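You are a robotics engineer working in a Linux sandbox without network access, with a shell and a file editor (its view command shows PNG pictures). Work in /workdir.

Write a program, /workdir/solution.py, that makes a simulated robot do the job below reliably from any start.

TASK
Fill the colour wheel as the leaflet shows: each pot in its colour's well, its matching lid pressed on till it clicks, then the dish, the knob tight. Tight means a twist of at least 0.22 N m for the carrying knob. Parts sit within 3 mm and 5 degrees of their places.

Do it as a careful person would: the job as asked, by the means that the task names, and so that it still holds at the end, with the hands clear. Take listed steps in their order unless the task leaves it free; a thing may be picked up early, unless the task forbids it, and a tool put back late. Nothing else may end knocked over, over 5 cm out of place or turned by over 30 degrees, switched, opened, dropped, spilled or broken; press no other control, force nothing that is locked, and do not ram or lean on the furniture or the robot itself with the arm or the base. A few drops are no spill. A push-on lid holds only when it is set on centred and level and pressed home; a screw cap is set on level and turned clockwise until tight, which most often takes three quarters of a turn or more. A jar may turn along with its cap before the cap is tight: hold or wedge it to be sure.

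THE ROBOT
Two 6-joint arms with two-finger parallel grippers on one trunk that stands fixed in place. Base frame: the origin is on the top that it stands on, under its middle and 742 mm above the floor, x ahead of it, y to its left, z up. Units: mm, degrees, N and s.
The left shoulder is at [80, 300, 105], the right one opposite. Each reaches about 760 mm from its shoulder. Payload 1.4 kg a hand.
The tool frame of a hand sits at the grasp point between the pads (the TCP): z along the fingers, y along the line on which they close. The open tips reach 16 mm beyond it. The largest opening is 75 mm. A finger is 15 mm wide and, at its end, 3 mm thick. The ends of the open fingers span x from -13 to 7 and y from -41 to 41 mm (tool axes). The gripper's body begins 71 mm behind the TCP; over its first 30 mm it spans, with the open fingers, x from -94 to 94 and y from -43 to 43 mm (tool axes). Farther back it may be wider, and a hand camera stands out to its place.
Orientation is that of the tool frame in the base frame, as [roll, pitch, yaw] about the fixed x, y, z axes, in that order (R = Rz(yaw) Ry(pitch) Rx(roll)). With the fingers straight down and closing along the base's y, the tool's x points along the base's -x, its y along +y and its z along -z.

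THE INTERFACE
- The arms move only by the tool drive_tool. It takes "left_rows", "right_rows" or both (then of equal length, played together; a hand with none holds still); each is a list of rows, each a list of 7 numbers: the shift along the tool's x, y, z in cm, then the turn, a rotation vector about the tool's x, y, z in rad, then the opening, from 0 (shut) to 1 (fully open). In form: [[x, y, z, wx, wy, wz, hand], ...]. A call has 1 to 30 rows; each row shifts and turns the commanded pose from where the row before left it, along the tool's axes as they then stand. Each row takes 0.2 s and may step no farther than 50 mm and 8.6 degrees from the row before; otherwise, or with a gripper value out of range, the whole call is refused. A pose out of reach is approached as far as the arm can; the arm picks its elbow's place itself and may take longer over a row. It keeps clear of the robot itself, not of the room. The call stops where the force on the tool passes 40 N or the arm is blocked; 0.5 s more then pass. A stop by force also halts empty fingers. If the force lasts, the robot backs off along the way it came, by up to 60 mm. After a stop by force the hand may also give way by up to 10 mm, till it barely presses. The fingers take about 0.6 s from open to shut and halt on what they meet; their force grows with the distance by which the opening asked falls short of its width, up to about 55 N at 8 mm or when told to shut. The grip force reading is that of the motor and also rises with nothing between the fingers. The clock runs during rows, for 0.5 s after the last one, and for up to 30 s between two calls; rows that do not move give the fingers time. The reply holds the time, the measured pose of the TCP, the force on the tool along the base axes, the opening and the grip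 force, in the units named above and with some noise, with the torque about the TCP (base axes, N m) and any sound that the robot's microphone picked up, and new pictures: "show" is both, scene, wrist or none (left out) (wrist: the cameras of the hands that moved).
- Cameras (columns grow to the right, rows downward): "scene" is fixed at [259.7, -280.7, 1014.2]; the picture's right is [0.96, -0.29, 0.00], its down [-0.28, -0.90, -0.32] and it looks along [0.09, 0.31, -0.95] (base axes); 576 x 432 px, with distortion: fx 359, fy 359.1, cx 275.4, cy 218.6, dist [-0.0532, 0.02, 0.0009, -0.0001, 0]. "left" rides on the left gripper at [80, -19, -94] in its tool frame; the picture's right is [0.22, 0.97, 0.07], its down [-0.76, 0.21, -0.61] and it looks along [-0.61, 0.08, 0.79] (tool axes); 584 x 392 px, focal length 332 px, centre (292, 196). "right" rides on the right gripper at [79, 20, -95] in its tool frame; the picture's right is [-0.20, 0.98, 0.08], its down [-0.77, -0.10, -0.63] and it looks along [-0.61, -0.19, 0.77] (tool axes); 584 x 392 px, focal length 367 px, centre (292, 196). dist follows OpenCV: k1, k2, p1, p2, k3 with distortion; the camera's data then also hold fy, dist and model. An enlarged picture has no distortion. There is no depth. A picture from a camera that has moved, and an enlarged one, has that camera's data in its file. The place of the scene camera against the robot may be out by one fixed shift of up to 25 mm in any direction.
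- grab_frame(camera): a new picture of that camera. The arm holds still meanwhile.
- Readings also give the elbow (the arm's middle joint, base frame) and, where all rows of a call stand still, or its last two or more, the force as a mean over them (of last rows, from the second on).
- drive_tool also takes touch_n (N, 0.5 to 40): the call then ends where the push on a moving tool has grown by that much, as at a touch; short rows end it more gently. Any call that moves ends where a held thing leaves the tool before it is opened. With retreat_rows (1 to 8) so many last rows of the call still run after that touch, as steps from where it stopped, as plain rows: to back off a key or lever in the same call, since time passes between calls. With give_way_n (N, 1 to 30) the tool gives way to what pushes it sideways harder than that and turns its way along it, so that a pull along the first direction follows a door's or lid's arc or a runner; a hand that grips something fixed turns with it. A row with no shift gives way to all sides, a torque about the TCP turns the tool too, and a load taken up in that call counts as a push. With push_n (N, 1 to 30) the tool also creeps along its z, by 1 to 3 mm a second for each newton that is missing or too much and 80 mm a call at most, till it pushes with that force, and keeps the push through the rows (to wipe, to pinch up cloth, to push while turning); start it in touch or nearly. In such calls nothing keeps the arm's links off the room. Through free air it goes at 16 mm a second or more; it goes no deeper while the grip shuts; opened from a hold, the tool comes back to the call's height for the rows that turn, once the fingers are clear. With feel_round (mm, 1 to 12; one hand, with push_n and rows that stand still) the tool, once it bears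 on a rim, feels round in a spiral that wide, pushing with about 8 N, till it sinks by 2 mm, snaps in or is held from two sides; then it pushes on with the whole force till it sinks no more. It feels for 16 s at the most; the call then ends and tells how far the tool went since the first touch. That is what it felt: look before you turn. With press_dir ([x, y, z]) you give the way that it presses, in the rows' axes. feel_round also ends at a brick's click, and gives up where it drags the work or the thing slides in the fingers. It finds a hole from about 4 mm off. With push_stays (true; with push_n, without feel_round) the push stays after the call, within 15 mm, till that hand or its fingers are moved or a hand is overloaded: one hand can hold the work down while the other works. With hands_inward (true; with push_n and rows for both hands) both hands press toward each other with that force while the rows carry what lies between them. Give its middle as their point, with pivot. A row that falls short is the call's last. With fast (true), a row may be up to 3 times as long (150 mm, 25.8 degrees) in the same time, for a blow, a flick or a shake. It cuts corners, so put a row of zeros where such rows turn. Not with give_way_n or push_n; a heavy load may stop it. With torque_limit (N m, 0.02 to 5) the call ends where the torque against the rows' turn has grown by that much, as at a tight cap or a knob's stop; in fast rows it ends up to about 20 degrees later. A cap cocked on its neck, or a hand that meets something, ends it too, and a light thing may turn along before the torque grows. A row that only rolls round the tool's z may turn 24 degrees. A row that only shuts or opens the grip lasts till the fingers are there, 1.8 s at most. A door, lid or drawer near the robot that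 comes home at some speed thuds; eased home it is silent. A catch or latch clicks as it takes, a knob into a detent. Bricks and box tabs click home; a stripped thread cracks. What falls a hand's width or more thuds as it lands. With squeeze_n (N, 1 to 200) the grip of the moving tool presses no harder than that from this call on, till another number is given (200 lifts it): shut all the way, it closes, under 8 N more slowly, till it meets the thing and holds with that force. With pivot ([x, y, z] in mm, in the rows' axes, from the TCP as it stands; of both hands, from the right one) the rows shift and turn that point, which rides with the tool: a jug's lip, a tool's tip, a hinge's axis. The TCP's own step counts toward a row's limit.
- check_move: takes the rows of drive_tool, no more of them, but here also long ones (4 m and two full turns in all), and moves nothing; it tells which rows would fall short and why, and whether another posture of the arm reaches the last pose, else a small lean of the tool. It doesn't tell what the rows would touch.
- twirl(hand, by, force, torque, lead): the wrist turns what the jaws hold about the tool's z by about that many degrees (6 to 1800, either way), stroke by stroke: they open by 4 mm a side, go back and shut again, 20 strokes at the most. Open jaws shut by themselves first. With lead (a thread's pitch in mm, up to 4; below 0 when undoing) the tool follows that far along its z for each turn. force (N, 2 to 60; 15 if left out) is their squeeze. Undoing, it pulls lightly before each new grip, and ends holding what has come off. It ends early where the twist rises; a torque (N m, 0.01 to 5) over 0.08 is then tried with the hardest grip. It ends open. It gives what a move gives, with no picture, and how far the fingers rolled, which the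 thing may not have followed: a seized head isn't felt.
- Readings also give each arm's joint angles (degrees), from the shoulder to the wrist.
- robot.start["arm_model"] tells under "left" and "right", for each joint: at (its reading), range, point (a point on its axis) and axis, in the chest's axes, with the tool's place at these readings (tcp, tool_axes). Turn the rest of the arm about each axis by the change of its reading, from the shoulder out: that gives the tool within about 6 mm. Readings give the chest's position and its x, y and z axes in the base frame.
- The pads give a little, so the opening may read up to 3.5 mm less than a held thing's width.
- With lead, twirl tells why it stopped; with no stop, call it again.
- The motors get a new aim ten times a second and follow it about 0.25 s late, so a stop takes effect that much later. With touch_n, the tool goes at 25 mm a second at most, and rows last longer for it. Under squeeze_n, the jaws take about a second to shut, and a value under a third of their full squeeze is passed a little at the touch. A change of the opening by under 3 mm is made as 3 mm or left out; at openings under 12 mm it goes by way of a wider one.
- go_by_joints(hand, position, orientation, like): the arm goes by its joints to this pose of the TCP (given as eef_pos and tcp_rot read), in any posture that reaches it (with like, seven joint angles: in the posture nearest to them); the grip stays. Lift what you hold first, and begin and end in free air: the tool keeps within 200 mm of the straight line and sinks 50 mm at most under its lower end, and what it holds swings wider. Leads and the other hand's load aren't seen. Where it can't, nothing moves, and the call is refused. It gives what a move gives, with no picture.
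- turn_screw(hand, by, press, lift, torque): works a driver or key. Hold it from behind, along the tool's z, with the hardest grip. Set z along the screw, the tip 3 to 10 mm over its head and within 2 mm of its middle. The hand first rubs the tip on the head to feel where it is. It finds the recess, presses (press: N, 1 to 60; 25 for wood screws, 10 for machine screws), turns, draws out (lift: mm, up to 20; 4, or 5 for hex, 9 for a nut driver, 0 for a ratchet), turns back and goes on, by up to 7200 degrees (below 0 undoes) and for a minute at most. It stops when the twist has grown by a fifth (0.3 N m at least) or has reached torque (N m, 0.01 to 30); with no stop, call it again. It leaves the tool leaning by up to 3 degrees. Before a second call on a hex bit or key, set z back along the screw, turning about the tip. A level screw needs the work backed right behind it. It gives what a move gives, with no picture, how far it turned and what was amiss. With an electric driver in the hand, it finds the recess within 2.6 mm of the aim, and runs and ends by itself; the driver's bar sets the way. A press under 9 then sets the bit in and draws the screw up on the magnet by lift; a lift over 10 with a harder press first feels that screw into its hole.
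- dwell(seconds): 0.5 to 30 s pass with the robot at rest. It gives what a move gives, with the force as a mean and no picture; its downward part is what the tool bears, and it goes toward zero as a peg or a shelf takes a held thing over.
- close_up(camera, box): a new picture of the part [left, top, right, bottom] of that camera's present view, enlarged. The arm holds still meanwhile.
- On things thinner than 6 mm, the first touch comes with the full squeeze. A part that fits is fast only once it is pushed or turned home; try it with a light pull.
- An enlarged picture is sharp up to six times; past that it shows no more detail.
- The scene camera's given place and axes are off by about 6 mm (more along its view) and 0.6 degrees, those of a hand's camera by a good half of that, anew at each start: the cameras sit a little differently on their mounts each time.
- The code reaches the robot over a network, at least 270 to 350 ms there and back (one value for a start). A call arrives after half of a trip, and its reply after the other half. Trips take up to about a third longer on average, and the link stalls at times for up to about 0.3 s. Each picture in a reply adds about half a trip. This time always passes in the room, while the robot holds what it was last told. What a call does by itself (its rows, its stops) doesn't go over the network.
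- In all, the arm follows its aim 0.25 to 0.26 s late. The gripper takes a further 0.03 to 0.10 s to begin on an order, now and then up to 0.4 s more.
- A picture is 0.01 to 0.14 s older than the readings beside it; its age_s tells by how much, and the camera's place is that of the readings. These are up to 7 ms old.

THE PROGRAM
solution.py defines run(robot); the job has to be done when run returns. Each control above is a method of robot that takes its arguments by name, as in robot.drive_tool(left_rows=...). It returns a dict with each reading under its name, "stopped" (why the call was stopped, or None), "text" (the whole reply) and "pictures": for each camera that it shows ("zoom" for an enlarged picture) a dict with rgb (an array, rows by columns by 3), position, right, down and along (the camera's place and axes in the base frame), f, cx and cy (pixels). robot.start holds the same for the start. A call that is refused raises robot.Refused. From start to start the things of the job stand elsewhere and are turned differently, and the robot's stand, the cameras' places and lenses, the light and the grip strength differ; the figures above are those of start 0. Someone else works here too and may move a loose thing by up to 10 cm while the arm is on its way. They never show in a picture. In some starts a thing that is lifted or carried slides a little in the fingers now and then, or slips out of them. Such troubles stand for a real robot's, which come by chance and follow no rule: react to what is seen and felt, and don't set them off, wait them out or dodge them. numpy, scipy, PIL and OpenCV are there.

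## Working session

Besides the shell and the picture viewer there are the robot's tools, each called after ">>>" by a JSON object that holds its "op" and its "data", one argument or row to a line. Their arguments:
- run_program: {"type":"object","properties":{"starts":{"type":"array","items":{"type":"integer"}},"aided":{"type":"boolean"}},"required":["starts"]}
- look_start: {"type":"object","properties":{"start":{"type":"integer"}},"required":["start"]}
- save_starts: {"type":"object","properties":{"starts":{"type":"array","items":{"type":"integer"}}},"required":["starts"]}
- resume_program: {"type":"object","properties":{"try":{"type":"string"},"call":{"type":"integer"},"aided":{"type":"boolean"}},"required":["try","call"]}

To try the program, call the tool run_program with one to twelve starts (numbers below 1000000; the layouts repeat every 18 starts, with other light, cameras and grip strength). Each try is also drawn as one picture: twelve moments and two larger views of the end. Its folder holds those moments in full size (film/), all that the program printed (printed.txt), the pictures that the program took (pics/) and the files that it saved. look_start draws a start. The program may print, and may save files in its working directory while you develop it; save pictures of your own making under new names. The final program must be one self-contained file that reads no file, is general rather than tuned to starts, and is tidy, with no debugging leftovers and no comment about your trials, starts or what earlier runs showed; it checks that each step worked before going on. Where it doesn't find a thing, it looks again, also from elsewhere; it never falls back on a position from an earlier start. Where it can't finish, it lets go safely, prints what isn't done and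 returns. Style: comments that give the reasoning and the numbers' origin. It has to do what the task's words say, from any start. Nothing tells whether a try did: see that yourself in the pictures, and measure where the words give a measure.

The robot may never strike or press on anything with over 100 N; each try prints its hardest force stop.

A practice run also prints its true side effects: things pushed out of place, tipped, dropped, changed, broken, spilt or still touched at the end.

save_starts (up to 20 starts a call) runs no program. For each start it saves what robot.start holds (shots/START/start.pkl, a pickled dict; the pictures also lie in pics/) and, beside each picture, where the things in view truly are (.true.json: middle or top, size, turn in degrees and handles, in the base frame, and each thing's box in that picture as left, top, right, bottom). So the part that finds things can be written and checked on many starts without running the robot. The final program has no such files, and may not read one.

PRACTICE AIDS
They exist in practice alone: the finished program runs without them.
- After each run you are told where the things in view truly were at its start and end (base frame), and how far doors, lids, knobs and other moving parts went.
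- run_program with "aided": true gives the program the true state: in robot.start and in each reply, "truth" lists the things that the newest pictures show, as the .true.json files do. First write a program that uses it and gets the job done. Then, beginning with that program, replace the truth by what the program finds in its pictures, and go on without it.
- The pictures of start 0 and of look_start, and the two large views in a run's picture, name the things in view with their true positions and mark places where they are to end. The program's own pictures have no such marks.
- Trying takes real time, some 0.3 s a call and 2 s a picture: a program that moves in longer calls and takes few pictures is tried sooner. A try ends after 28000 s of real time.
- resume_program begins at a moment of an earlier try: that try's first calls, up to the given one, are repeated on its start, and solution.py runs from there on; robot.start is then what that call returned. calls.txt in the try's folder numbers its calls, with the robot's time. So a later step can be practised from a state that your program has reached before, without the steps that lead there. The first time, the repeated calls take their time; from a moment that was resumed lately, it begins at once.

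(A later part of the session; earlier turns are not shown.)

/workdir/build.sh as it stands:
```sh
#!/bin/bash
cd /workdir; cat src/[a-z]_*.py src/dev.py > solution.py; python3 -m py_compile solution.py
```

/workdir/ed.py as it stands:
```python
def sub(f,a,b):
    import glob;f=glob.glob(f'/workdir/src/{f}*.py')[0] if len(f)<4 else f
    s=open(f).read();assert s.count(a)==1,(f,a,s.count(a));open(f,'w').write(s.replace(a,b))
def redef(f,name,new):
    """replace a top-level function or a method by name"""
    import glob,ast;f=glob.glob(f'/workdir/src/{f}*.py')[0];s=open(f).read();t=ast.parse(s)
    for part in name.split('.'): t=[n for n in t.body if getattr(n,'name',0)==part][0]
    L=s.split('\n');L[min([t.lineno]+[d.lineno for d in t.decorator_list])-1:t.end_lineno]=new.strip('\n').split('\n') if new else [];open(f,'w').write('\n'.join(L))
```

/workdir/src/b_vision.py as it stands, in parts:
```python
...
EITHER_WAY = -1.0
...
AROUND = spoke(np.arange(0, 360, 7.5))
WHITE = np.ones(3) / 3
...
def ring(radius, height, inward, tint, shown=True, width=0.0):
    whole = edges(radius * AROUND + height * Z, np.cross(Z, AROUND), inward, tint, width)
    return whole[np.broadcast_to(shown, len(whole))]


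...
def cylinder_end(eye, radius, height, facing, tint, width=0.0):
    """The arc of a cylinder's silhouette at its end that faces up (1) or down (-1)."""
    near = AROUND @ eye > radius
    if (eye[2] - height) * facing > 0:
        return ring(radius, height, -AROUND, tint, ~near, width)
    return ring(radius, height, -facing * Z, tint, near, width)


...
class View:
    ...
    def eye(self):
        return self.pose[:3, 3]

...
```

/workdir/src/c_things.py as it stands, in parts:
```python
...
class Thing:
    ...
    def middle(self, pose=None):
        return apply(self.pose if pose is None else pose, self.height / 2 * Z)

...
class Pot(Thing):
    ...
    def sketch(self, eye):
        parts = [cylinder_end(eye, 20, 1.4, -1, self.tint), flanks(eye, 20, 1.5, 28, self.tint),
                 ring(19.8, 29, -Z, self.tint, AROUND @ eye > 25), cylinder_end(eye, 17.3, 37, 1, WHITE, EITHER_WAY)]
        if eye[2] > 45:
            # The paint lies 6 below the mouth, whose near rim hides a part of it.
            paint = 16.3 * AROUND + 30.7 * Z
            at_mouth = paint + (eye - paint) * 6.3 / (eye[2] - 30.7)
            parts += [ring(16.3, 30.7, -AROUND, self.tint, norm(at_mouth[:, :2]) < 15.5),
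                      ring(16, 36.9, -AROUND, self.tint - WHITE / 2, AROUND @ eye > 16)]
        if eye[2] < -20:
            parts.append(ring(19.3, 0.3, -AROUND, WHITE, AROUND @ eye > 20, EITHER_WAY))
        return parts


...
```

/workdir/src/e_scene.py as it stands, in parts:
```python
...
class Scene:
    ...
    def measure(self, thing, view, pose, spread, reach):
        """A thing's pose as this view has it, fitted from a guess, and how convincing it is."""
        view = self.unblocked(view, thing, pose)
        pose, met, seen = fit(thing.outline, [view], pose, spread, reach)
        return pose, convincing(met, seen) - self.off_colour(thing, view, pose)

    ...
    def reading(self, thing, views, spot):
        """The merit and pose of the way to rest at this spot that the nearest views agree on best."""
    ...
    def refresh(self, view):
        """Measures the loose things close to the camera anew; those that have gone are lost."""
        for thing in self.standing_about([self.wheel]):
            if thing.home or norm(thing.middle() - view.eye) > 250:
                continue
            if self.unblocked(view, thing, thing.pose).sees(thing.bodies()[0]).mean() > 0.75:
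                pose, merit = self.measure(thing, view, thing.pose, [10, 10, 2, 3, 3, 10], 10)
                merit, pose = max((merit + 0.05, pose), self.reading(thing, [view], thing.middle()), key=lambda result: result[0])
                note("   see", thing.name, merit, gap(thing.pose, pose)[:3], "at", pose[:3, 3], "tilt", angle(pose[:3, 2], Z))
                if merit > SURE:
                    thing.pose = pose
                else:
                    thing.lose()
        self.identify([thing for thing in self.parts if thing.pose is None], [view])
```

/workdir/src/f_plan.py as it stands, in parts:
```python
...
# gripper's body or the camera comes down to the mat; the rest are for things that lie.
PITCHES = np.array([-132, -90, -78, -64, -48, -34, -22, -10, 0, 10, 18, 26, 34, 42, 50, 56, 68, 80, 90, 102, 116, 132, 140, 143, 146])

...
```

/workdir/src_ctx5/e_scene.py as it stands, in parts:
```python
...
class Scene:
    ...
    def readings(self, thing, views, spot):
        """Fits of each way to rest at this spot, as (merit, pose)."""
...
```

```bash
cd /workdir && cat > tmp/e.py <<'E'
from ed import *
sub('c_','''        if eye[2] < -20:
            parts.append(ring(19.3, 0.3, -AROUND, WHITE, AROUND @ eye > 20, EITHER_WAY))
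''','''        if eye[2] < -20:
            parts[:1] = cylinder_end(eye, 19, 0.3, -1, self.tint), ring(19.6, 0.3, -AROUND, WHITE, AROUND @ eye > 20, EITHER_WAY)
''')
sub('e_','''                pose, merit = self.measure(thing, view, thing.pose, [10, 10, 2, 3, 3, 10], 10)
                merit, pose = max((merit + 0.05, pose), self.reading(thing, [view], thing.middle()), key=lambda result: result[0])
''','''                readings = [self.reading(thing, [view], thing.middle())]
                # As a rule it rests as it did before.
                for spread, favour in (([10, 10, 2, 0.5, 0.5, 1], 0.12), ([10, 10, 2, 3, 3, 10], 0.05)):
                    pose, merit = self.measure(thing, view, thing.pose, spread, 10)
                    readings.append((merit + favour, pose))
                merit, pose = max(readings, key=lambda result: result[0])
''')
sub('f_','132, 140, 143, 146]','132, 136, 140, 143, 146]')
redef('b_','View.ground','')
E
./py tmp/e.py; sed -i -z 's/\n\n\n    def sees/\n\n    def sees/' src/b_vision.py; ./build.sh; cat sum.sh
```

```text
#!/bin/bash
for d in runs/$1*; do echo "== $d L$(( ${d##*start} % 18 ))"; grep -hE "TROUBLE|missing|Traceback|Error|stopped in row.*limit at|out of reach|thud| search " $d/notes.txt | cut -c1-${W:-150} | head -${N:-14}; grep -h twist $d/notes.txt | tail -1; echo "pecks $(grep -c ' peck ' $d/notes.txt) snaps $(grep -c 'snap' $d/notes.txt) setdowns $(grep -c 'set down' $d/notes.txt) strokes $(grep -c ' stroke ' $d/notes.txt) $(grep -h ' cpu' $d/notes.txt)"; done
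```

>>> {"op": "run_program", "data": {
  "starts": [184,185,187,192]
}}

```text
start 184: the program ran to its end; ended at 2254 s after 818 calls; force stops 0; side effects: none; picture: runs/044_start184/film.png
truly, at the start (base frame, mm): red paint pot middle [401.0, 325.0, 21.0], turned 160.0 degrees; orange paint pot middle [279.0, 341.0, 21.0], turned -91.0 degrees; yellow paint pot middle [520.0, 40.0, 21.0], turned 82.0 degrees; green paint pot middle [158.0, 300.0, 15.0], turned -24.0 degrees; teal paint pot middle [313.0, 259.0, 21.0], turned -118.0 degrees; blue paint pot middle [525.0, 258.0, 21.0], turned 8.0 degrees; pink paint pot middle [386.0, 507.0, 9.0], turned 62.0 degrees; mixing dish middle [518.0, -128.0, 15.0], turned 111.0 degrees; red pot lid middle [207.0, 188.0, 9.0], turned -45.0 degrees; orange pot lid middle [226.0, -283.0, 3.0], turned 97.0 degrees; yellow pot lid middle [365.0, -60.0, 9.0], turned -162.0 degrees; green pot lid middle [367.0, -212.0, 9.0], turned -80.0 degrees; teal pot lid middle [228.0, 27.0, 9.0], turned 35.0 degrees; blue pot lid middle [214.0, 128.0, 9.0], turned 149.0 degrees; purple pot lid middle [262.0, -123.0, 9.0], turned -80.0 degrees; pink pot lid middle [354.0, -122.0, 9.0], turned -69.0 degrees
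truly, at the end (base frame, mm): yellow paint pot middle [394.0, 33.0, 37.0], turned 62.0 degrees; green paint pot middle [335.0, 50.0, 37.0], turned -102.0 degrees; teal paint pot middle [305.0, 103.0, 37.0], turned -147.0 degrees; blue paint pot middle [323.0, 161.0, 37.0], turned -33.0 degrees; purple paint pot middle [376.0, 191.0, 37.0], turned -165.0 degrees; pink paint pot middle [434.0, 174.0, 37.0], turned -59.0 degrees; mixing dish middle [384.0, 112.0, 82.0], turned 138.0 degrees; red pot lid middle [463.0, 121.0, 55.0], turned 7.0 degrees; orange pot lid middle [447.0, 63.0, 55.0], turned 55.0 degrees; yellow pot lid middle [394.0, 33.0, 55.0], turned -142.0 degrees; green pot lid middle [335.0, 50.0, 55.0], turned -41.0 degrees; teal pot lid middle [305.0, 103.0, 55.0], turned 55.0 degrees; blue pot lid middle [323.0, 161.0, 55.0], turned 158.0 degrees; purple pot lid middle [376.0, 191.0, 55.0], turned -30.0 degrees; pink pot lid middle [434.0, 174.0, 55.0], turned -29.0 degrees; carrying knob middle [384.0, 112.0, 107.0], turned -123.0 degrees
Trying again, as the robot was in its own way.
Trying again, as the robot was in its own way.
Trying again, as the dish did not go in.
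Trying again, as the dish did not go in.
The colour wheel is filled and its knob is tight.

start 185: the program ran to its end; ended at 1812 s after 711 calls; force stops 0; side effects: none; picture: runs/044_start185/film.png
truly, at the start (base frame, mm): red paint pot middle [343.0, 375.0, 29.0], turned 134.0 degrees; orange paint pot middle [230.0, -54.0, 18.0], turned -92.0 degrees; yellow paint pot middle [366.0, 308.0, 29.0], turned -131.0 degrees; green paint pot middle [491.0, 314.0, 29.0], turned 58.0 degrees; teal paint pot middle [493.0, 370.0, 29.0], turned 17.0 degrees; blue paint pot middle [628.0, 262.0, 29.0], turned 101.0 degrees; purple paint pot middle [278.0, 167.0, 29.0], turned 43.0 degrees; pink paint pot middle [401.0, 205.0, 29.0], turned -167.0 degrees; mixing dish middle [465.0, -192.0, 22.0], turned 126.0 degrees; red pot lid middle [356.0, -188.0, 17.0], turned 172.0 degrees; orange pot lid middle [279.0, -375.0, 13.0], turned -169.0 degrees; yellow pot lid middle [286.0, -252.0, 17.0], turned -20.0 degrees; green pot lid middle [344.0, -257.0, 17.0], turned 37.0 degrees; teal pot lid middle [292.0, -112.0, 17.0], turned 130.0 degrees; blue pot lid middle [527.0, -336.0, 17.0], turned -38.0 degrees; purple pot lid middle [445.0, -301.0, 17.0], turned -9.0 degrees
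truly, at the end (base frame, mm): orange paint pot middle [505.0, -46.0, 44.0], turned 148.0 degrees; yellow paint pot middle [448.0, -66.0, 44.0], turned -172.0 degrees; green paint pot middle [394.0, -41.0, 44.0], turned -23.0 degrees; teal paint pot middle [373.0, 16.0, 44.0], turned -11.0 degrees; blue paint pot middle [398.0, 69.0, 44.0], turned 63.0 degrees; purple paint pot middle [455.0, 90.0, 44.0], turned 54.0 degrees; mixing dish middle [451.0, 11.0, 88.0], turned 138.0 degrees; orange pot lid middle [505.0, -46.0, 61.0], turned -77.0 degrees; yellow pot lid middle [448.0, -66.0, 61.0], turned 1.0 degrees; green pot lid middle [394.0, -41.0, 61.0], turned 77.0 degrees; teal pot lid middle [373.0, 16.0, 61.0], turned 129.0 degrees; blue pot lid middle [398.0, 69.0, 61.0], turned 11.0 degrees; purple pot lid middle [455.0, 90.0, 61.0], turned 1.0 degrees; pink pot lid middle [509.0, 65.0, 61.0], turned -107.0 degrees; carrying knob middle [451.0, 12.0, 112.0], turned 138.0 degrees
Trying again, as the blue lid did not go in.
The colour wheel is filled and its knob is tight.

start 187: the program ran to its end; ended at 1712 s after 640 calls; force stops 0; side effects: none; picture: runs/044_start187/film.png
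truly, at the start (base frame, mm): red paint pot middle [235.0, 420.0, 20.0], turned 94.0 degrees; orange paint pot middle [203.0, 201.0, 14.0], turned -102.0 degrees; yellow paint pot middle [520.0, -96.0, 20.0], turned -17.0 degrees; green paint pot middle [404.0, 262.0, 20.0], turned 148.0 degrees; teal paint pot middle [293.0, 495.0, 8.0], turned -109.0 degrees; blue paint pot middle [532.0, 402.0, 20.0], turned -135.0 degrees; purple paint pot middle [582.0, 75.0, 20.0], turned 63.0 degrees; pink paint pot middle [555.0, 288.0, 20.0], turned 119.0 degrees; mixing dish middle [555.0, -195.0, 14.0], turned 78.0 degrees; red pot lid middle [268.0, 28.0, 8.0], turned -28.0 degrees; orange pot lid middle [351.0, -300.0, -3.0], turned 139.0 degrees; yellow pot lid middle [337.0, -219.0, 8.0], turned -62.0 degrees; green pot lid middle [401.0, -163.0, 8.0], turned 115.0 degrees; teal pot lid middle [244.0, 119.0, 8.0], turned 32.0 degrees; blue pot lid middle [302.0, -147.0, 8.0], turned -77.0 degrees; purple pot lid middle [307.0, -72.0, 8.0], turned 0.0 degrees
truly, at the end (base frame, mm): green paint pot middle [385.0, 51.0, 36.0], turned 159.0 degrees; teal paint pot middle [352.0, 101.0, 36.0], turned -151.0 degrees; blue paint pot middle [363.0, 161.0, 36.0], turned -165.0 degrees; purple paint pot middle [414.0, 194.0, 36.0], turned 52.0 degrees; pink paint pot middle [472.0, 182.0, 36.0], turned 99.0 degrees; mixing dish middle [429.0, 117.0, 80.0], turned 85.0 degrees; red pot lid middle [506.0, 132.0, 53.0], turned -9.0 degrees; orange pot lid middle [494.0, 74.0, 53.0], turned 97.0 degrees; yellow pot lid middle [445.0, 40.0, 53.0], turned -34.0 degrees; green pot lid middle [385.0, 51.0, 53.0], turned 114.0 degrees; teal pot lid middle [352.0, 101.0,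 53.0], turned 52.0 degrees; blue pot lid middle [363.0, 161.0, 53.0], turned -38.0 degrees; purple pot lid middle [414.0, 194.0, 53.0], turned 49.0 degrees; pink pot lid middle [472.0, 182.0, 53.0], turned -175.0 degrees; carrying knob middle [429.0, 117.0, 105.0], turned -121.0 degrees
Trying again, as there is no free way for the arm.
The colour wheel is filled and its knob is tight.

start 192: the program ran to its end; ended at 1956 s after 749 calls; force stops 0; side effects: none; picture: runs/044_start192/film.png
truly, at the start (base frame, mm): red paint pot middle [488.0, -50.0, 24.0], turned 25.0 degrees; orange paint pot middle [432.0, 448.0, 24.0], turned -59.0 degrees; yellow paint pot middle [361.0, 511.0, 12.0], turned 110.0 degrees; green paint pot middle [560.0, 239.0, 24.0], turned -30.0 degrees; teal paint pot middle [444.0, 304.0, 24.0], turned 25.0 degrees; blue paint pot middle [276.0, 448.0, 24.0], turned 108.0 degrees; purple paint pot middle [514.0, 407.0, 24.0], turned 46.0 degrees; pink paint pot middle [388.0, 371.0, 24.0], turned -161.0 degrees; mixing dish middle [538.0, -157.0, 17.0], turned -116.0 degrees; red pot lid middle [257.0, 2.0, 8.0], turned 180.0 degrees; orange pot lid middle [311.0, -289.0, 6.0], turned -119.0 degrees; yellow pot lid middle [239.0, 72.0, 8.0], turned -136.0 degrees; green pot lid middle [286.0, -44.0, 12.0], turned 27.0 degrees; teal pot lid middle [244.0, 172.0, 12.0], turned 53.0 degrees; blue pot lid middle [392.0, -202.0, 12.0], turned 155.0 degrees; pink pot lid middle [356.0, -40.0, 12.0], turned 86.0 degrees
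truly, at the end (base frame, mm): orange paint pot middle [491.0, 79.0, 39.0], turned -92.0 degrees; green paint pot middle [383.0, 53.0, 39.0], turned -63.0 degrees; teal paint pot middle [348.0, 102.0, 39.0], turned -6.0 degrees; blue paint pot middle [358.0, 161.0, 39.0], turned 128.0 degrees; purple paint pot middle [408.0, 196.0, 39.0], turned 16.0 degrees; pink paint pot middle [467.0, 186.0, 39.0], turned 164.0 degrees; mixing dish middle [425.0, 120.0, 83.0], turned -66.0 degrees; red pot lid middle [502.0, 137.0, 57.0], turned -100.0 degrees; orange pot lid middle [491.0, 79.0, 57.0], turned -18.0 degrees; yellow pot lid middle [442.0, 43.0, 57.0], turned -28.0 degrees; green pot lid middle [383.0, 53.0, 57.0], turned 42.0 degrees; teal pot lid middle [348.0, 102.0, 57.0], turned 42.0 degrees; blue pot lid middle [358.0, 161.0, 57.0], turned -164.0 degrees; purple pot lid middle [408.0, 196.0, 57.0], turned -153.0 degrees; pink pot lid middle [467.0, 186.0, 57.0], turned 116.0 degrees; carrying knob middle [425.0, 120.0, 108.0], turned -174.0 degrees
Trying again, as the green lid did not click.
Trying again, as a pose is out of reach.
The colour wheel is filled and its knob is tight.
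```

```bash
cd /workdir; W=220 ./sum.sh 044
```

```text
== runs/044_start184 L4
[126 387s]     > right hand out of reach, approached as far as the arm can: row 5 (row 5: the arm would meet the other arm; short by 11.0 mm and 1.0 degrees)
[126 387s] TROUBLE the robot was in its own way
[304 904s]     > left hand out of reach, approached as far as the arm can: row 30 (row 30: the arm would meet the other arm; short by 10.0 mm and 1.0 degrees)
[305 905s]     > left hand out of reach, approached as far as the arm can: row 1 (row 1: the arm would meet the other arm; short by 8.0 mm and 1.0 degrees)
[305 905s] TROUBLE the robot was in its own way
[547 1495s] TROUBLE the dish did not go in
[605 1664s] TROUBLE the dish did not go in
[811 2239s]   twist 0.33 34.1
pecks 61 snaps 8 setdowns 3 strokes 14 [818 2254s] cpu 219.14
== runs/044_start185 L5
[434 1051s] TROUBLE the blue lid did not go in
[704 1792s]   twist 0.34 33.6
pecks 41 snaps 8 setdowns 1 strokes 19 [711 1812s] cpu 154.76
== runs/044_start187 L7
[154 458s] TROUBLE there is no free way for the arm
[631 1685s]   twist 0.34 33.6
pecks 37 snaps 8 setdowns 1 strokes 19 [640 1712s] cpu 137.34
== runs/044_start192 L12
[395 993s] TROUBLE the green lid did not click
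[398 1000s] TROUBLE a pose is out of reach
[740 1930s]   twist 0.31 33.8
pecks 54 snaps 8 setdowns 2 strokes 20 [749 1956s] cpu 129.05
```

View /workdir/runs/044_start184/film.png

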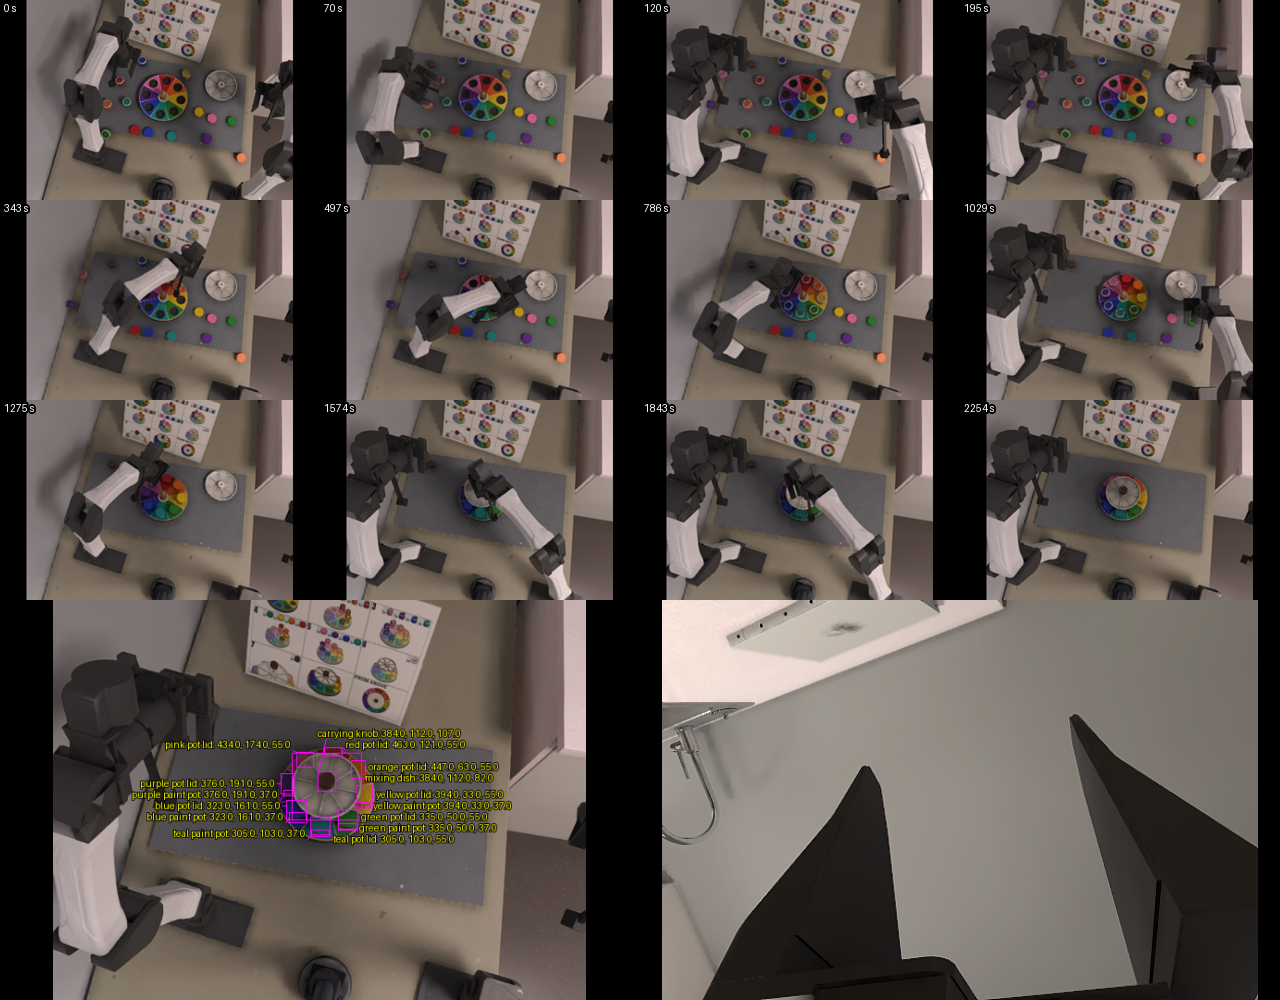

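```bash
cd /workdir && cat nv.sh; ./nv.sh 044_start184 120 130 | cut -c1-200; ./nv.sh 044_start184 300 308 | cut -c1-200;  ./nv.sh 044_start184 484 690 | grep -E "peck|poised|TROUBLE|put|take|aside|levelled" | cut -c1-130
```

```text
#!/bin/bash
# brief notes: ./nv.sh run [from to]
awk -v a=${2:-0} -v b=${3:-99999} '/^\[/{n=substr($1,2)+0} n>=a&&n<=b' runs/$1/notes.txt | grep -v -E "${SKIP:-] +(hold|wheel|base|see|miss|down|plan|shut|fingers|mat|wall) |TOUCH|^ }" | sed -E 's/ +/ /g; s/ -?0\. ?\]/]/g; s/stopped in row [0-9]+ \([a-z]+ hand\): //; s/the [a-z]+ tool went since the first touch/went/; s/; the commanded pose is now the measured one//; s/ and bears again, or is held from two sides//' | cut -c1-170
[123 363s] check yellow pot [ 1.2 -0. -1.3 1.6 0.5] 0.61 0.79
[126 387s] > right hand out of reach, approached as far as the arm can: row 5 (row 5: the arm would meet the other arm; short by 11.0 mm and 1.0 degrees)
[126 387s] TROUBLE the robot was in its own way
[128 404s] take green pot right [74. 50. 65. 26. 41. 80.] pitch 38.67 lean 12.0 tilt 26.95
[303 895s] check red lid [-0.6 -0.1 1.4 -0.6 0.4] 0.54 0.69
[304 904s] > left hand out of reach, approached as far as the arm can: row 30 (row 30: the arm would meet the other arm; short by 10.0 mm and 1.0 degrees)
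[305 905s] > left hand out of reach, approached as far as the arm can: row 1 (row 1: the arm would meet the other arm; short by 8.0 mm and 1.0 degrees)
[305 905s] TROUBLE the robot was in its own way
[486 1321s] put dish final [53. 34. 68. 43. -5. -7.]
[488 1327s] aside [-120. 0.] 0.12 15.26
[491 1337s] levelled [-1.5 -2.2 -6.7 -1. 0.8 -0.1]
[492 1339s] poised 0 [-0.7 -0.4 7.2 -0.4 0.8] 0.0
[493 1345s] peck [ 0.6 0.2 28.5 -0.3] seen 28.82 [0.6 1.5 3.4]
[497 1352s] poised 1 [-2. 0.4 2. -0.8 1.2] 0.0
[498 1358s] peck [ 0.5 0.7 27.6 -0.5] seen 27.86 [-1.5 -1.7 3.4]
[500 1361s] poised 2 [-0. -0.8 5.8 -0.7 0.6] 0.07
[501 1367s] peck [-0.4 -0.3 28.6 -0.6 0.3] seen 28.42 [-0.8 -0.9 2.4]
[505 1374s] poised 3 [ 3.6 2.4 5.1 -0.9 0.9] 0.73
[506 1380s] peck [ 4.4 2.3 27.5 -0.7 0.4] seen 29.96 [-1.4 -1.7 3.2]
[509 1386s] poised 4 [-2.1 -0.6 4.5 -1.1 1.8] -1.45
[510 1391s] peck [-0.5 0.1 29. -0.8 0.9] seen 28.75 [-0.1 0.4 2.8]
[512 1396s] poised 5 [ 0.5 -0.7 5.9 -1. 1.6] 1.43
[513 1401s] peck [ 2.8 -0.6 28.4 -0.9 1.1] seen 29.94 [-1.9 -1.9 2.9]
[515 1405s] poised 6 [-0.3 0.9 7.8 -1.1 1.9] -0.49
[516 1411s] peck [ 0.7 1.5 27.8 -1. 1.5] seen 28.2 [-0.8 -0.9 3.2]
[518 1415s] levelled [-2.2 -3.3 -5.4 -1.1 0.9 0.3]
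[520 1418s] poised 7 [-1.9 -2. 3.2 -0.7 1.3] -0.96
[521 1424s] peck [ 1.1 -0.9 27.9 -0.3 0.1] seen 28.58 [-1.4 -1.4 3.1]
[523 1428s] poised 8 [ 2.7 0.7 6.6 -0.4 0.5] 2.11
[524 1434s] peck [ 3. 0.9 27.5 -0.1 -0.2] seen 29.1 [-1.6 -2. 3.2]
[527 1439s] poised 9 [-1.7 1.5 5.7 -0.6 1.2] -2.22
[528 1445s] peck [-1.9 1.5 29. -0.4 0.6] seen 27.97 [0.5 0.3 2.2]
[531 1451s] poised 10 [ 1.6 -2. 4.4 -0.6 1.3] 1.08
[532 1457s] peck [ 3.7 -1.7 28.1 -0.3 0.5] seen 30.15 [-1.4 -1.2 3.4]
[536 1464s] poised 11 [ 1.8 3.4 4.1 -0.7 1.5] 0.81
[537 1469s] peck [ 4.4 4.2 28.7 -0.5 0.9] seen 31.17 [-1.3 -2. 2.7]
[539 1474s] poised 12 [-3.4 -1.5 1. -1.4 3.2] -2.44
[540 1479s] peck [-1.3 -1.2 28.9 -0.9 2.1] seen 28.12 [-0.9 -0.5 2.4]
[542 1482s] levelled [-1.3 -2.4 -3.8 -0.9 0.8 0.2]
[545 1488s] poised 13 [ 4.1 0.3 3.4 -0.2 0.6] 2.87
[546 1493s] peck [ 4.4 0.2 28.1 -0.1 0.3] seen 30.54 [-1.7 -1.4 3.1]
[547 1495s] TROUBLE the dish did not go in
[548 1498s] put dish final [54. 34. 68. 44. -6. -8.]
[550 1500s] aside [-120. 0.] 0.15 13.74
[553 1511s] levelled [-1.1 -1.2 -4.6 -0.6 0.4 0.4]
[554 1513s] poised 0 [ 0.5 0.2 9.6 -0.3 0.2] 0.0
[555 1519s] peck [ 2.7 0.7 28.5 -0.1 -0.5] seen 29.94 [-2. -1.7 3.1]
[557 1523s] poised 1 [-0.2 0.3 6.2 -0.3 0.5] 0.0
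[558 1528s] peck [-0. -0. 28.5 -0.1 0.1] seen 28.51 [-1.8 -1.7 3.2]
[562 1536s] poised 2 [-1.2 -1.9 2.3 -0.7 1.6] 0.07
[563 1541s] peck [ 1.7 -0.6 29.3 -0.3 0.6] seen 30.29 [-0.6 -0.2 3. ]
[566 1547s] poised 3 [ 1.1 1.7 5.8 -0.7 1.6] 0.73
[567 1553s] peck [ 2.9 1.9 28.2 -0.5 0.8] seen 29.81 [-1.2 -1.5 3.4]
[570 1558s] poised 4 [-1.9 -0.3 2.5 -1.1 2.3] -1.45
[571 1563s] peck [-3. -0.6 30. -0.9 1.9] seen 28.22 [-0.1 0.2 2.6]
[574 1569s] poised 5 [ 2.2 -0.6 5.8 -1.1 2.3] 1.43
[575 1574s] peck [ 3.6 -0.1 28.8 -0.8 1.7] seen 30.97 [-1.7 -1.5 3.1]
[577 1578s] levelled [-2.4 -3. -4.5 -0.9 0.7 0.5]
[578 1580s] poised 6 [ 0. 1. 10.7 -0.2 0.4] -0.49
[579 1586s] peck [ 5.1 2.8 28.4 0.3 -0.9] seen 31.08 [-1.4 -1.8 3.2]
[583 1594s] poised 7 [-1.2 -2.2 4.7 -0.4 0.7] -0.96
[584 1599s] peck [-0.4 -1.8 28.8 -0.2 0.1] seen 28.59 [-1.2 -0.8 3.1]
[586 1604s] poised 8 [ 2.2 0.5 5.8 -0.4 0.6] 2.11
[587 1609s] peck [ 3.2 0.7 28. -0. -0.2] seen 29.68 [-1.3 -1.6 3.8]
[589 1613s] poised 9 [-1.8 0.3 1.9 -0.4 1.2] -2.22
[590 1619s] peck [-2.3 0.4 29.4 -0.3 0.6] seen 28.12 [-0.1 -0.3 2.4]
[592 1623s] poised 10 [ 0.8 -2.6 7.6 -0.4 1.1] 1.08
[593 1629s] peck [ 1.1 -2.4 28.6 -0.2 0.6] seen 29.21 [-1.4 -1.2 3.6]
[595 1633s] poised 11 [ 0.9 2. 6.3 -0.4 1.2] 0.81
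[596 1639s] peck [ 2.1 3.2 28.7 -0.2 0.5] seen 29.93 [-1.9 -2.6 3.5]
[600 1646s] poised 12 [-4.5 -1.9 2.9 -1. 2.4] -2.44
[601 1652s] peck [-2.7 -1.1 29.8 -0.7 1.7] seen 28.27 [-0.3 -0.1 2.6]
[603 1656s] poised 13 [ 3.4 -0.4 6.9 -0.7 1.8] 2.87
[604 1662s] peck [ 3.6 -0.3 29.4 -0.5 1.4] seen 31.46 [-1.5 -1.3 2.4]
[605 1664s] TROUBLE the dish did not go in
[606 1666s] put dish [ -5.1 -224.1] [ 27. 10. 120. 17. 8. 14.]
[614 1684s] take dish right [ 28. 10. 120. 17. 5. 9.] pitch 33.99 lean 0.0 tilt 0.19
[621 1696s] put dish final [ 55. 35. 67. 45. -11. -14.]
[623 1702s] aside [-115.9 31.1] 0.17 12.31
[626 1713s] levelled [-1.2 -1.3 -6.2 -0.8 0.7]
[627 1714s] poised 0 [-0.3 0. 7.3 -0.4 0.7] 0.0
[628 1720s] peck [ 0.7 -0. 29.6 -0.1 -0.1] seen 29.97 [-0.9 -0. 2.7]
[630 1724s] poised 1 [-0.6 -0.5 5.6 -0.4 0.6] 0.0
[631 1730s] peck [-0.1 -0.2 29.1 -0.3 0.2] seen 29.08 [-2. -1.9 3.2]
[633 1733s] poised 2 [-0.6 -0.9 6.7 -0.6 0.7] 0.07
[634 1739s] peck [ 1.2 -0.1 28.8 -0.3] seen 29.39 [-2. -2. 3.9]
[636 1743s] poised 3 [ 0.9 -0. 5.8 -0.6 0.6] 0.73
[637 1748s] peck [ 2.2 0.5 29.4 -0.3] seen 30.59 [-1.5 -1.6 3.7]
[641 1756s] poised 4 [-3.6 -1.1 2. -1. 1.8] -1.45
[642 1762s] peck [-0.7 -0.1 29. -0.2 0.4] seen 28.65 [-1.1 -0.9 3.6]
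[644 1765s] poised 5 [ 1.3 -0.6 5.8 -0.6 1. ] 1.43
[645 1771s] peck [ 0.9 -1.2 29.1 -0.4 0.7] seen 29.57 [-2.1 -1.8 3.5]
[647 1775s] poised 6 [-1.3 0.9 5.2 -1. 1.5] -0.49
[648 1780s] peck [-1.3 1. 30.2 -0.8 1.3] seen 29.48 [0.1 0.3 3.3]
[652 1788s] poised 7 [ 1.7 -0.4 5.7 -1.2 1.9] -0.96
[653 1794s] peck [ 2.6 -0.5 29.3 -0.9 1.4] seen 30.73 [-0.8 -0.7 3.2]
[655 1797s] levelled [-3.7 -2.6 -4.4 -0.7 0.8 0.6]
[658 1802s] poised 8 [ 1.5 0.1 0.8 -0.5 1.1] 2.11
[659 1808s] peck [ 4.5 1.8 30.2 0.1 0.1] seen 32.59 [-1.5 -1.6 3.1]
[663 1815s] poised 9 [-2.3 1.8 5.1 -0.8 1.7] -2.22
[664 1821s] peck [-0.6 1.5 29.7 -0.4 0.8] seen 29.4 [-0.8 -0.9 3.2]
[668 1828s] poised 10 [-0.1 -3.1 -0.1 -1.1 2.2] 1.08
[670 1835s] peck [ 1.6 -2.9 -0.8 -0.9 1.6] seen 0.14 [-1.3 -1.1 3. ]
[681 1865s] take knob left [13. 28. 91. 44. -1. -5.] pitch 18.02 lean 0.0 tilt 0.08
[687 1876s] put knob final [-30. 16. 87. 60. -0. -2.]
[690 1884s] levelled [-1.9 -0.2 -3.1 0.8 0.7]
```

```bash
cd /workdir; for d in runs/0[234]*; do [ -f $d/notes.txt ] && awk -v d=$d '/take dish/{t=$0} /put dish final/{on=1} /take knob|put knob/{on=0} on&&/aside/{a=$0} on&&/ peck /{n++; if(n==1)f=$0; l=$0} END{if(n){gsub(/ +/," ",t);print d,n; print "   ",t; print "   ",a; print "   ",f; print "   ",l}}' $d/notes.txt; done | cut -c1-120
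```

```text
runs/022_start10 4
    [412 993s] take dish right [10. 30. 96. 9. -4. -6.] pitch 42.0 lean 0.0
    [423 1013s]   aside [-115.9 31.1 0. ] 0.48 1.24
    [428 1028s]   peck 0 [-2.6 -2. 33.1 -0.5 1.3 0. ] u -3.3 seen [ 0.1 -0.1 32. ] [-3. -2.9 -4. ]
    [434 1041s]   peck 3 [-1.1 0.4 29.1 -1.6 2.8 0. ] u -0.68 seen [-0.5 0.7 28.8] [-0.2 0.3 -1.1]
runs/022_start24 3
    [368 881s] take dish right [ 1. 16. 106. 38. 1. -6.] pitch 18.0 lean 0.0
    [375 896s]   aside [-115.9 31.1 0. ] 0.46 1.37
    [380 910s]   peck 0 [-0.2 0.1 35.6 -0.7 1. 0. ] u -0.07 seen [-0.1 0.1 35.5] [-1.8 -2.1 -3.7]
    [384 918s]   peck 2 [-0.6 -1.2 29.5 -1.4 1.6 0. ] u -1.28 seen [ 0.3 -0.3 28.4] [-1. -0.7 -3. ]
runs/030_start10 1
    [266 856s] take dish right [10. 30. 95. 9. -4. -6.] pitch 42.0 lean 0.0
    [276 875s]   aside [-115.9 31.1 0. ] 0.5 1.2
    [281 893s]   peck [-0.2 0.2 -1.1 -0. 0.6] seen -1.15 [1.3 1.1 1.4]
    [281 893s]   peck [-0.2 0.2 -1.1 -0. 0.6] seen -1.15 [1.3 1.1 1.4]
runs/036_start101 1
    [592 1524s] take dish right [-18. 29. 91. 35. 1. 5.] pitch 25.81 lean 0.0 tilt 0.33
    [600 1541s]   aside [-115.9 -31.1 0. ] 0.25 7.45
    [607 1562s]   peck [-2.4 -1.3 -1.1 0.8 1.8] seen -2.62 [ 3.1 1.8 -0.1]
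    [607 1562s]   peck [-2.4 -1.3 -1.1 0.8 1.8] seen -2.62 [ 3.1 1.8 -0.1]
runs/037_start105 1
    [476 1194s] take dish right [ 7. 41. 72. 32. 2. 4.] pitch 34.66 lean 0.0 tilt 0.93
    [484 1210s]   aside [-115.9 31.1 0. ] 0.29 5.54
    [491 1230s]   peck [-0.8 0.5 0. -0.4 1.5] seen -0.37 [3.1 2.7 0.8]
    [491 1230s]   peck [-0.8 0.5 0. -0.4 1.5] seen -0.37 [3.1 2.7 0.8]
runs/037_start131 1
    [488 1234s] take dish right [ 16. 15. 112. 20. -3. -6.] pitch 34.64 lean 0.0 tilt 0.65
    [499 1253s]   aside [-103.9 60. 0. ] 0.4 2.29
    [504 1271s]   peck [-0.6 -0.2 0.5 -0.1 0.1] seen 0.25 [2.4 2.2 0.6]
    [504 1271s]   peck [-0.6 -0.2 0.5 -0.1 0.1] seen 0.25 [2.4 2.2 0.6]
runs/044_start184 39
    [614 1684s] take dish right [ 28. 10. 120. 17. 5. 9.] pitch 33.99 lean 0.0 tilt 0.19
    [623 1702s]   aside [-115.9 31.1 0. ] 0.17 12.31
    [493 1345s]   peck [ 0.6 0.2 28.5 -0.3 0. ] seen 28.82 [0.6 1.5 3.4]
    [670 1835s]   peck [ 1.6 -2.9 -0.8 -0.9 1.6] seen 0.14 [-1.3 -1.1 3. ]
runs/044_start185 3
    [524 1259s] take dish right [ 16. 15. 112. 21. -3. -6.] pitch 33.83 lean 0.0 tilt 0.2
    [532 1274s]   aside [-103.9 60. 0. ] 0.23 8.54
    [538 1294s]   peck [ 2.9 1.3 29.3 0.6 -0.3] seen 30.71 [-1.4 -0.8 2.6]
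    [546 1318s]   peck [-0.2 -1.1 -0.2 -0.9 1.8] seen -0.26 [2.4 2.1 3.6]
runs/044_start187 6
    [466 1197s] take dish right [ 12. 26. 102. 9. 1. -2.] pitch 42.05 lean 0.0 tilt 0.24
    [473 1212s]   aside [-115.9 31.1 0. ] 0.23 8.54
    [480 1234s]   peck [ 5. 3.5 28. -1.5 2.3] seen 29.75 [-0.9 -0.8 2.4]
    [501 1297s]   peck [ 2.3 -2.6 -3.2 -0.7 0.4] seen -2.62 [-4.9 -3.7 2.9]
runs/044_start192 11
    [556 1384s] take dish right [ 17. 27. 100. 13. -2. -3.] pitch 42.19 lean 0.0 tilt 0.26
    [563 1399s]   aside [-120. 0. 0.] 0.29 5.54
    [570 1420s]   peck [ 2.6 0.2 30.7 0.2 0.6] seen 31.51 [0.2 0.1 3.1]
    [612 1542s]   peck [-0.9 -0.2 -1.3 0.7 0.9] seen -1.37 [-2.8 -3.5 2.3]
```

```bash
cd /workdir && ./nv.sh 044_start185 370 450 | grep -E "peck|TROUBLE|put|take" | cut -c1-130; ./nv.sh 044_start187 145 160 | cut -c1-170;  SKIP=XXX ./nv.sh 044_start192 378 404 | cut -c1-170
```

```text
[371 910s] put blue lid final [47. 38. 66. 52. 2. 2.]
[379 930s] peck [ 1.4 1.4 5.5 -0.1 -1.7] seen 6.34 [2.9 2.6 4.1]
[384 941s] peck [ 1.6 -0.3 5.7 -0.5 -0.7] seen 6.72 [-0.3 -0.1 4.4]
[387 948s] peck [ 0.2 -0.5 5.9 -0.4 -0.7] seen 6.09 [-0.7 -0.6 3.8]
[391 956s] peck [ 1.2 -0.4 5.8 -0.1 -0.8] seen 6.5 [-0.3 -0.8 4.2]
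[396 967s] peck [ 0.1 -0. 5.8 -0.2 -0.2] seen 5.88 [-0.6 -0.9 4. ]
[399 974s] peck [ 2.4 -2. 4.9 -1. 0.1] seen 6.5 [ 0.1 -0.2 4.5]
[402 981s] peck [-0.2 1.6 5.3 -0.5] seen 5.19 [ 0.1 -0.1 4.1]
[406 990s] peck [-2.3 -0.9 5.8 -0.6 0.6] seen 4.24 [-0.2 0.2 3.3]
[409 998s] peck [ 0.4 -0.7 4.8 -0.8 0.5] seen 5.11 [-0.2 0.1 2.7]
[414 1009s] peck [-1.3 -0.5 6.3 -1. 1.5] seen 5.34 [-0.6 -1.2 4.2]
[419 1019s] peck [ 0.7 -0.5 6.2 -0.8 1.6] seen 6.68 [1.5 1.8 4.7]
[423 1028s] peck [ 0.2 -0.4 5.2 -0.9 2.7] seen 5.34 [-0.2 -0.3 2.9]
[428 1039s] peck [ 0.8 -0.7 6.2 0. -0.1] seen 6.72 [-0.3 -0.2 3.5]
[433 1049s] peck [ 1.9 -0.3 6. 0. 0.4] seen 7.32 [3.3 3.2 4.5]
[434 1051s] TROUBLE the blue lid did not go in
[435 1053s] put blue lid final [46. 43. 57. 60. 3. 1.]
[442 1070s] peck [ 2.2 -0.6 6. 0. -0.2] seen 7.46 [3.4 2.8 3.8]
[447 1081s] peck [-1.6 0.3 6.3 -0.1 1.2] seen 5.09 [0.3 0.3 4.7]
[450 1088s] peck [-1.8 -0.2 6.6 -0.2 2. ] seen 5.26 [-0.4 -0.2 3.8]
[148 441s] put teal pot [-143.5 310.5] [ -2. 14. 125. 67. 23. -40.]
[151 453s] set down [-3.3 1.2 1.3] [ 1.1 -1.9 3.2]
[154 458s] route left [ 31. -18. 130. 60. 2. 22.] spare -11.46 5 5
[154 458s] TROUBLE there is no free way for the arm
[156 465s] take teal pot left [ 27. -15. 137. 51. -7. -33.] pitch 9.97 lean 0.0 tilt 0.11
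[378 959s] hold [ 0.1 -0.1 -0.2 -0.1 -0.2] 0 [0.46, 0.36, 0.35, 0.36, 0.39]
[378 959s] wheel [-0.2 0.1 0.3 -0.6 0.1] 0.56
[378 959s] poised 9 [-2.8 0.3 5.2 -1. 0.3] -2.22
[379 962s] hold [-0.2 0.1 0.2 0.1 -0.1] 0 [0.34, 0.3, 0.03, 0.12, 0.27]
[379 962s] wheel [ 0.1 -0.2 0. -0.5 0.3] 0.53
[379 962s] peck [-5.9 0.3 6.6 -1. 0.7] seen 0.92 [-0.5 0.8 3.7]
[380 964s] bear [ 0.5 -0.3 6. ] [-0.1 0.5 0.2 0.9 -0.1 0.4] [ 1.7 -0.5 -0.1 -0.2 -0.4 -0.3]
[381 966s] bear [-2.5 1.2 13. ] [-0.1 0.8 0.5 0.5 0. 0.3] [ 1.9 -0. -1.4 -0. -0.3 -0.2]
[382 968s] bear [ 1.8 -0.8 16.4] [-0.1 1. 0.6 3.5 -1. 0.6] [-0.8 3. -4.7 0.9 0.5 -0.3]
[383 970s] bear [-0.6 0. 18.5] [-0. 1. 0.9 1.6 -0.3 0.4] [-0.4 2.2 -7.7 1.1 0.5 -0.3]
[384 972s] bear [ 1.1 -1. 22.9] [-0. 1.4 0.8 2.1 -0.7 0.5] [ -2.1 3.7 -10.3 1.5 1. -0.3]
[385 974s] bear [ 0.6 0.7 24.2] [ 0. 1.2 1.1 0.2 -0.6 0.4] [ -2.3 3.2 -13.5 1.8 1.2 -0.3]
[386 976s] bear [-1.4 0.5 27.3] [-0.1 1.5 1.2 0.4 0.2 0.3] [ -1.5 4. -14.1 1.8 1.2 -0.3]
[387 978s] eased [ 0.9 -1.1 -5.1] [ 0.6 0.9 -4.1 0.5 0.2 -0.3]
[388 980s] bear [ 1.7 -1.1 7.9] [ 0. 0.8 -0.2 1. -0. 0.4] [ 0.9 -0.8 -0. -0.4 -0.4 -0.4]
[389 982s] bear [-2.8 3.1 9.7] [ 0.1 1.1 0.3 -1.4 0.4 0.3] [ 1.4 -1.1 -0.9 -0.3 -0.5 -0.4]
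[390 984s] bear [ 1.8 -1.3 20.2] [-0.1 1.7 0.3 4. 0.2 0.5] [ 0.5 1.7 -2. 0.1 -0.2 -0.4]
[391 985s] bear [ 0.1 0.2 24.9] [0.1 1.6 1. 1. 0.6 0.3] [ 0.2 1. -3.5 0.5 0. -0.5]
[392 987s] bear [ 0. -0.3 28.8] [0. 1.9 1. 1.2 0.6 0.3] [-0.1 2.1 -6.5 0.8 0.3 -0.4]
[393 989s] bear [-0.9 0.9 29.9] [0.1 2.2 0.7 1.3 0.4 0.2] [-0.7 2.2 -8.6 0.9 0.3 -0.4]
[394 991s] bear [ 0.9 -0.9 33.2] [-0.1 2.2 1.2 2.5 0.4 0.4] [-0.5 2.9 -8.9 1.1 0.6 -0.4]
[395 993s] eased [-2.5 0.9 0.8] [ 2.5 -1.9 1.8 -0.6 -0.6 -0.3]
[395 993s] TROUBLE the green lid did not click
[396 996s] plan green lid held cost 2.41 direct 2.41 stops 1
[396 996s] put green lid final [-38. 30. 78. 61. -0. -11.]
[398 1000s] hold [ -3.2 0.2 -2.6 0.1 -26.1 -0.1] 2 [0.22, 0.34, 0.43, 0.4, 0.39]
[398 1000s] wheel [ 1.2 2. 0.4 -0.3 0.3 0.4] 0.64
[398 1000s] base [ 0. -0. -0.2 0. 0.2] 0.73
[398 1000s] TROUBLE a pose is out of reach
[398 1000s] plan green lid held cost 12.91 direct inf stops 11
[398 1000s] put green lid [-73.3 327.7] [ 28. 25. 103. 69. 1. 3.]
[401 1013s] set down [-1. -0.2 3.9] [ 0.4 -0.2 3.9]
[404 1018s] plan green lid cost 4.24 direct 4.24 stops 1
```

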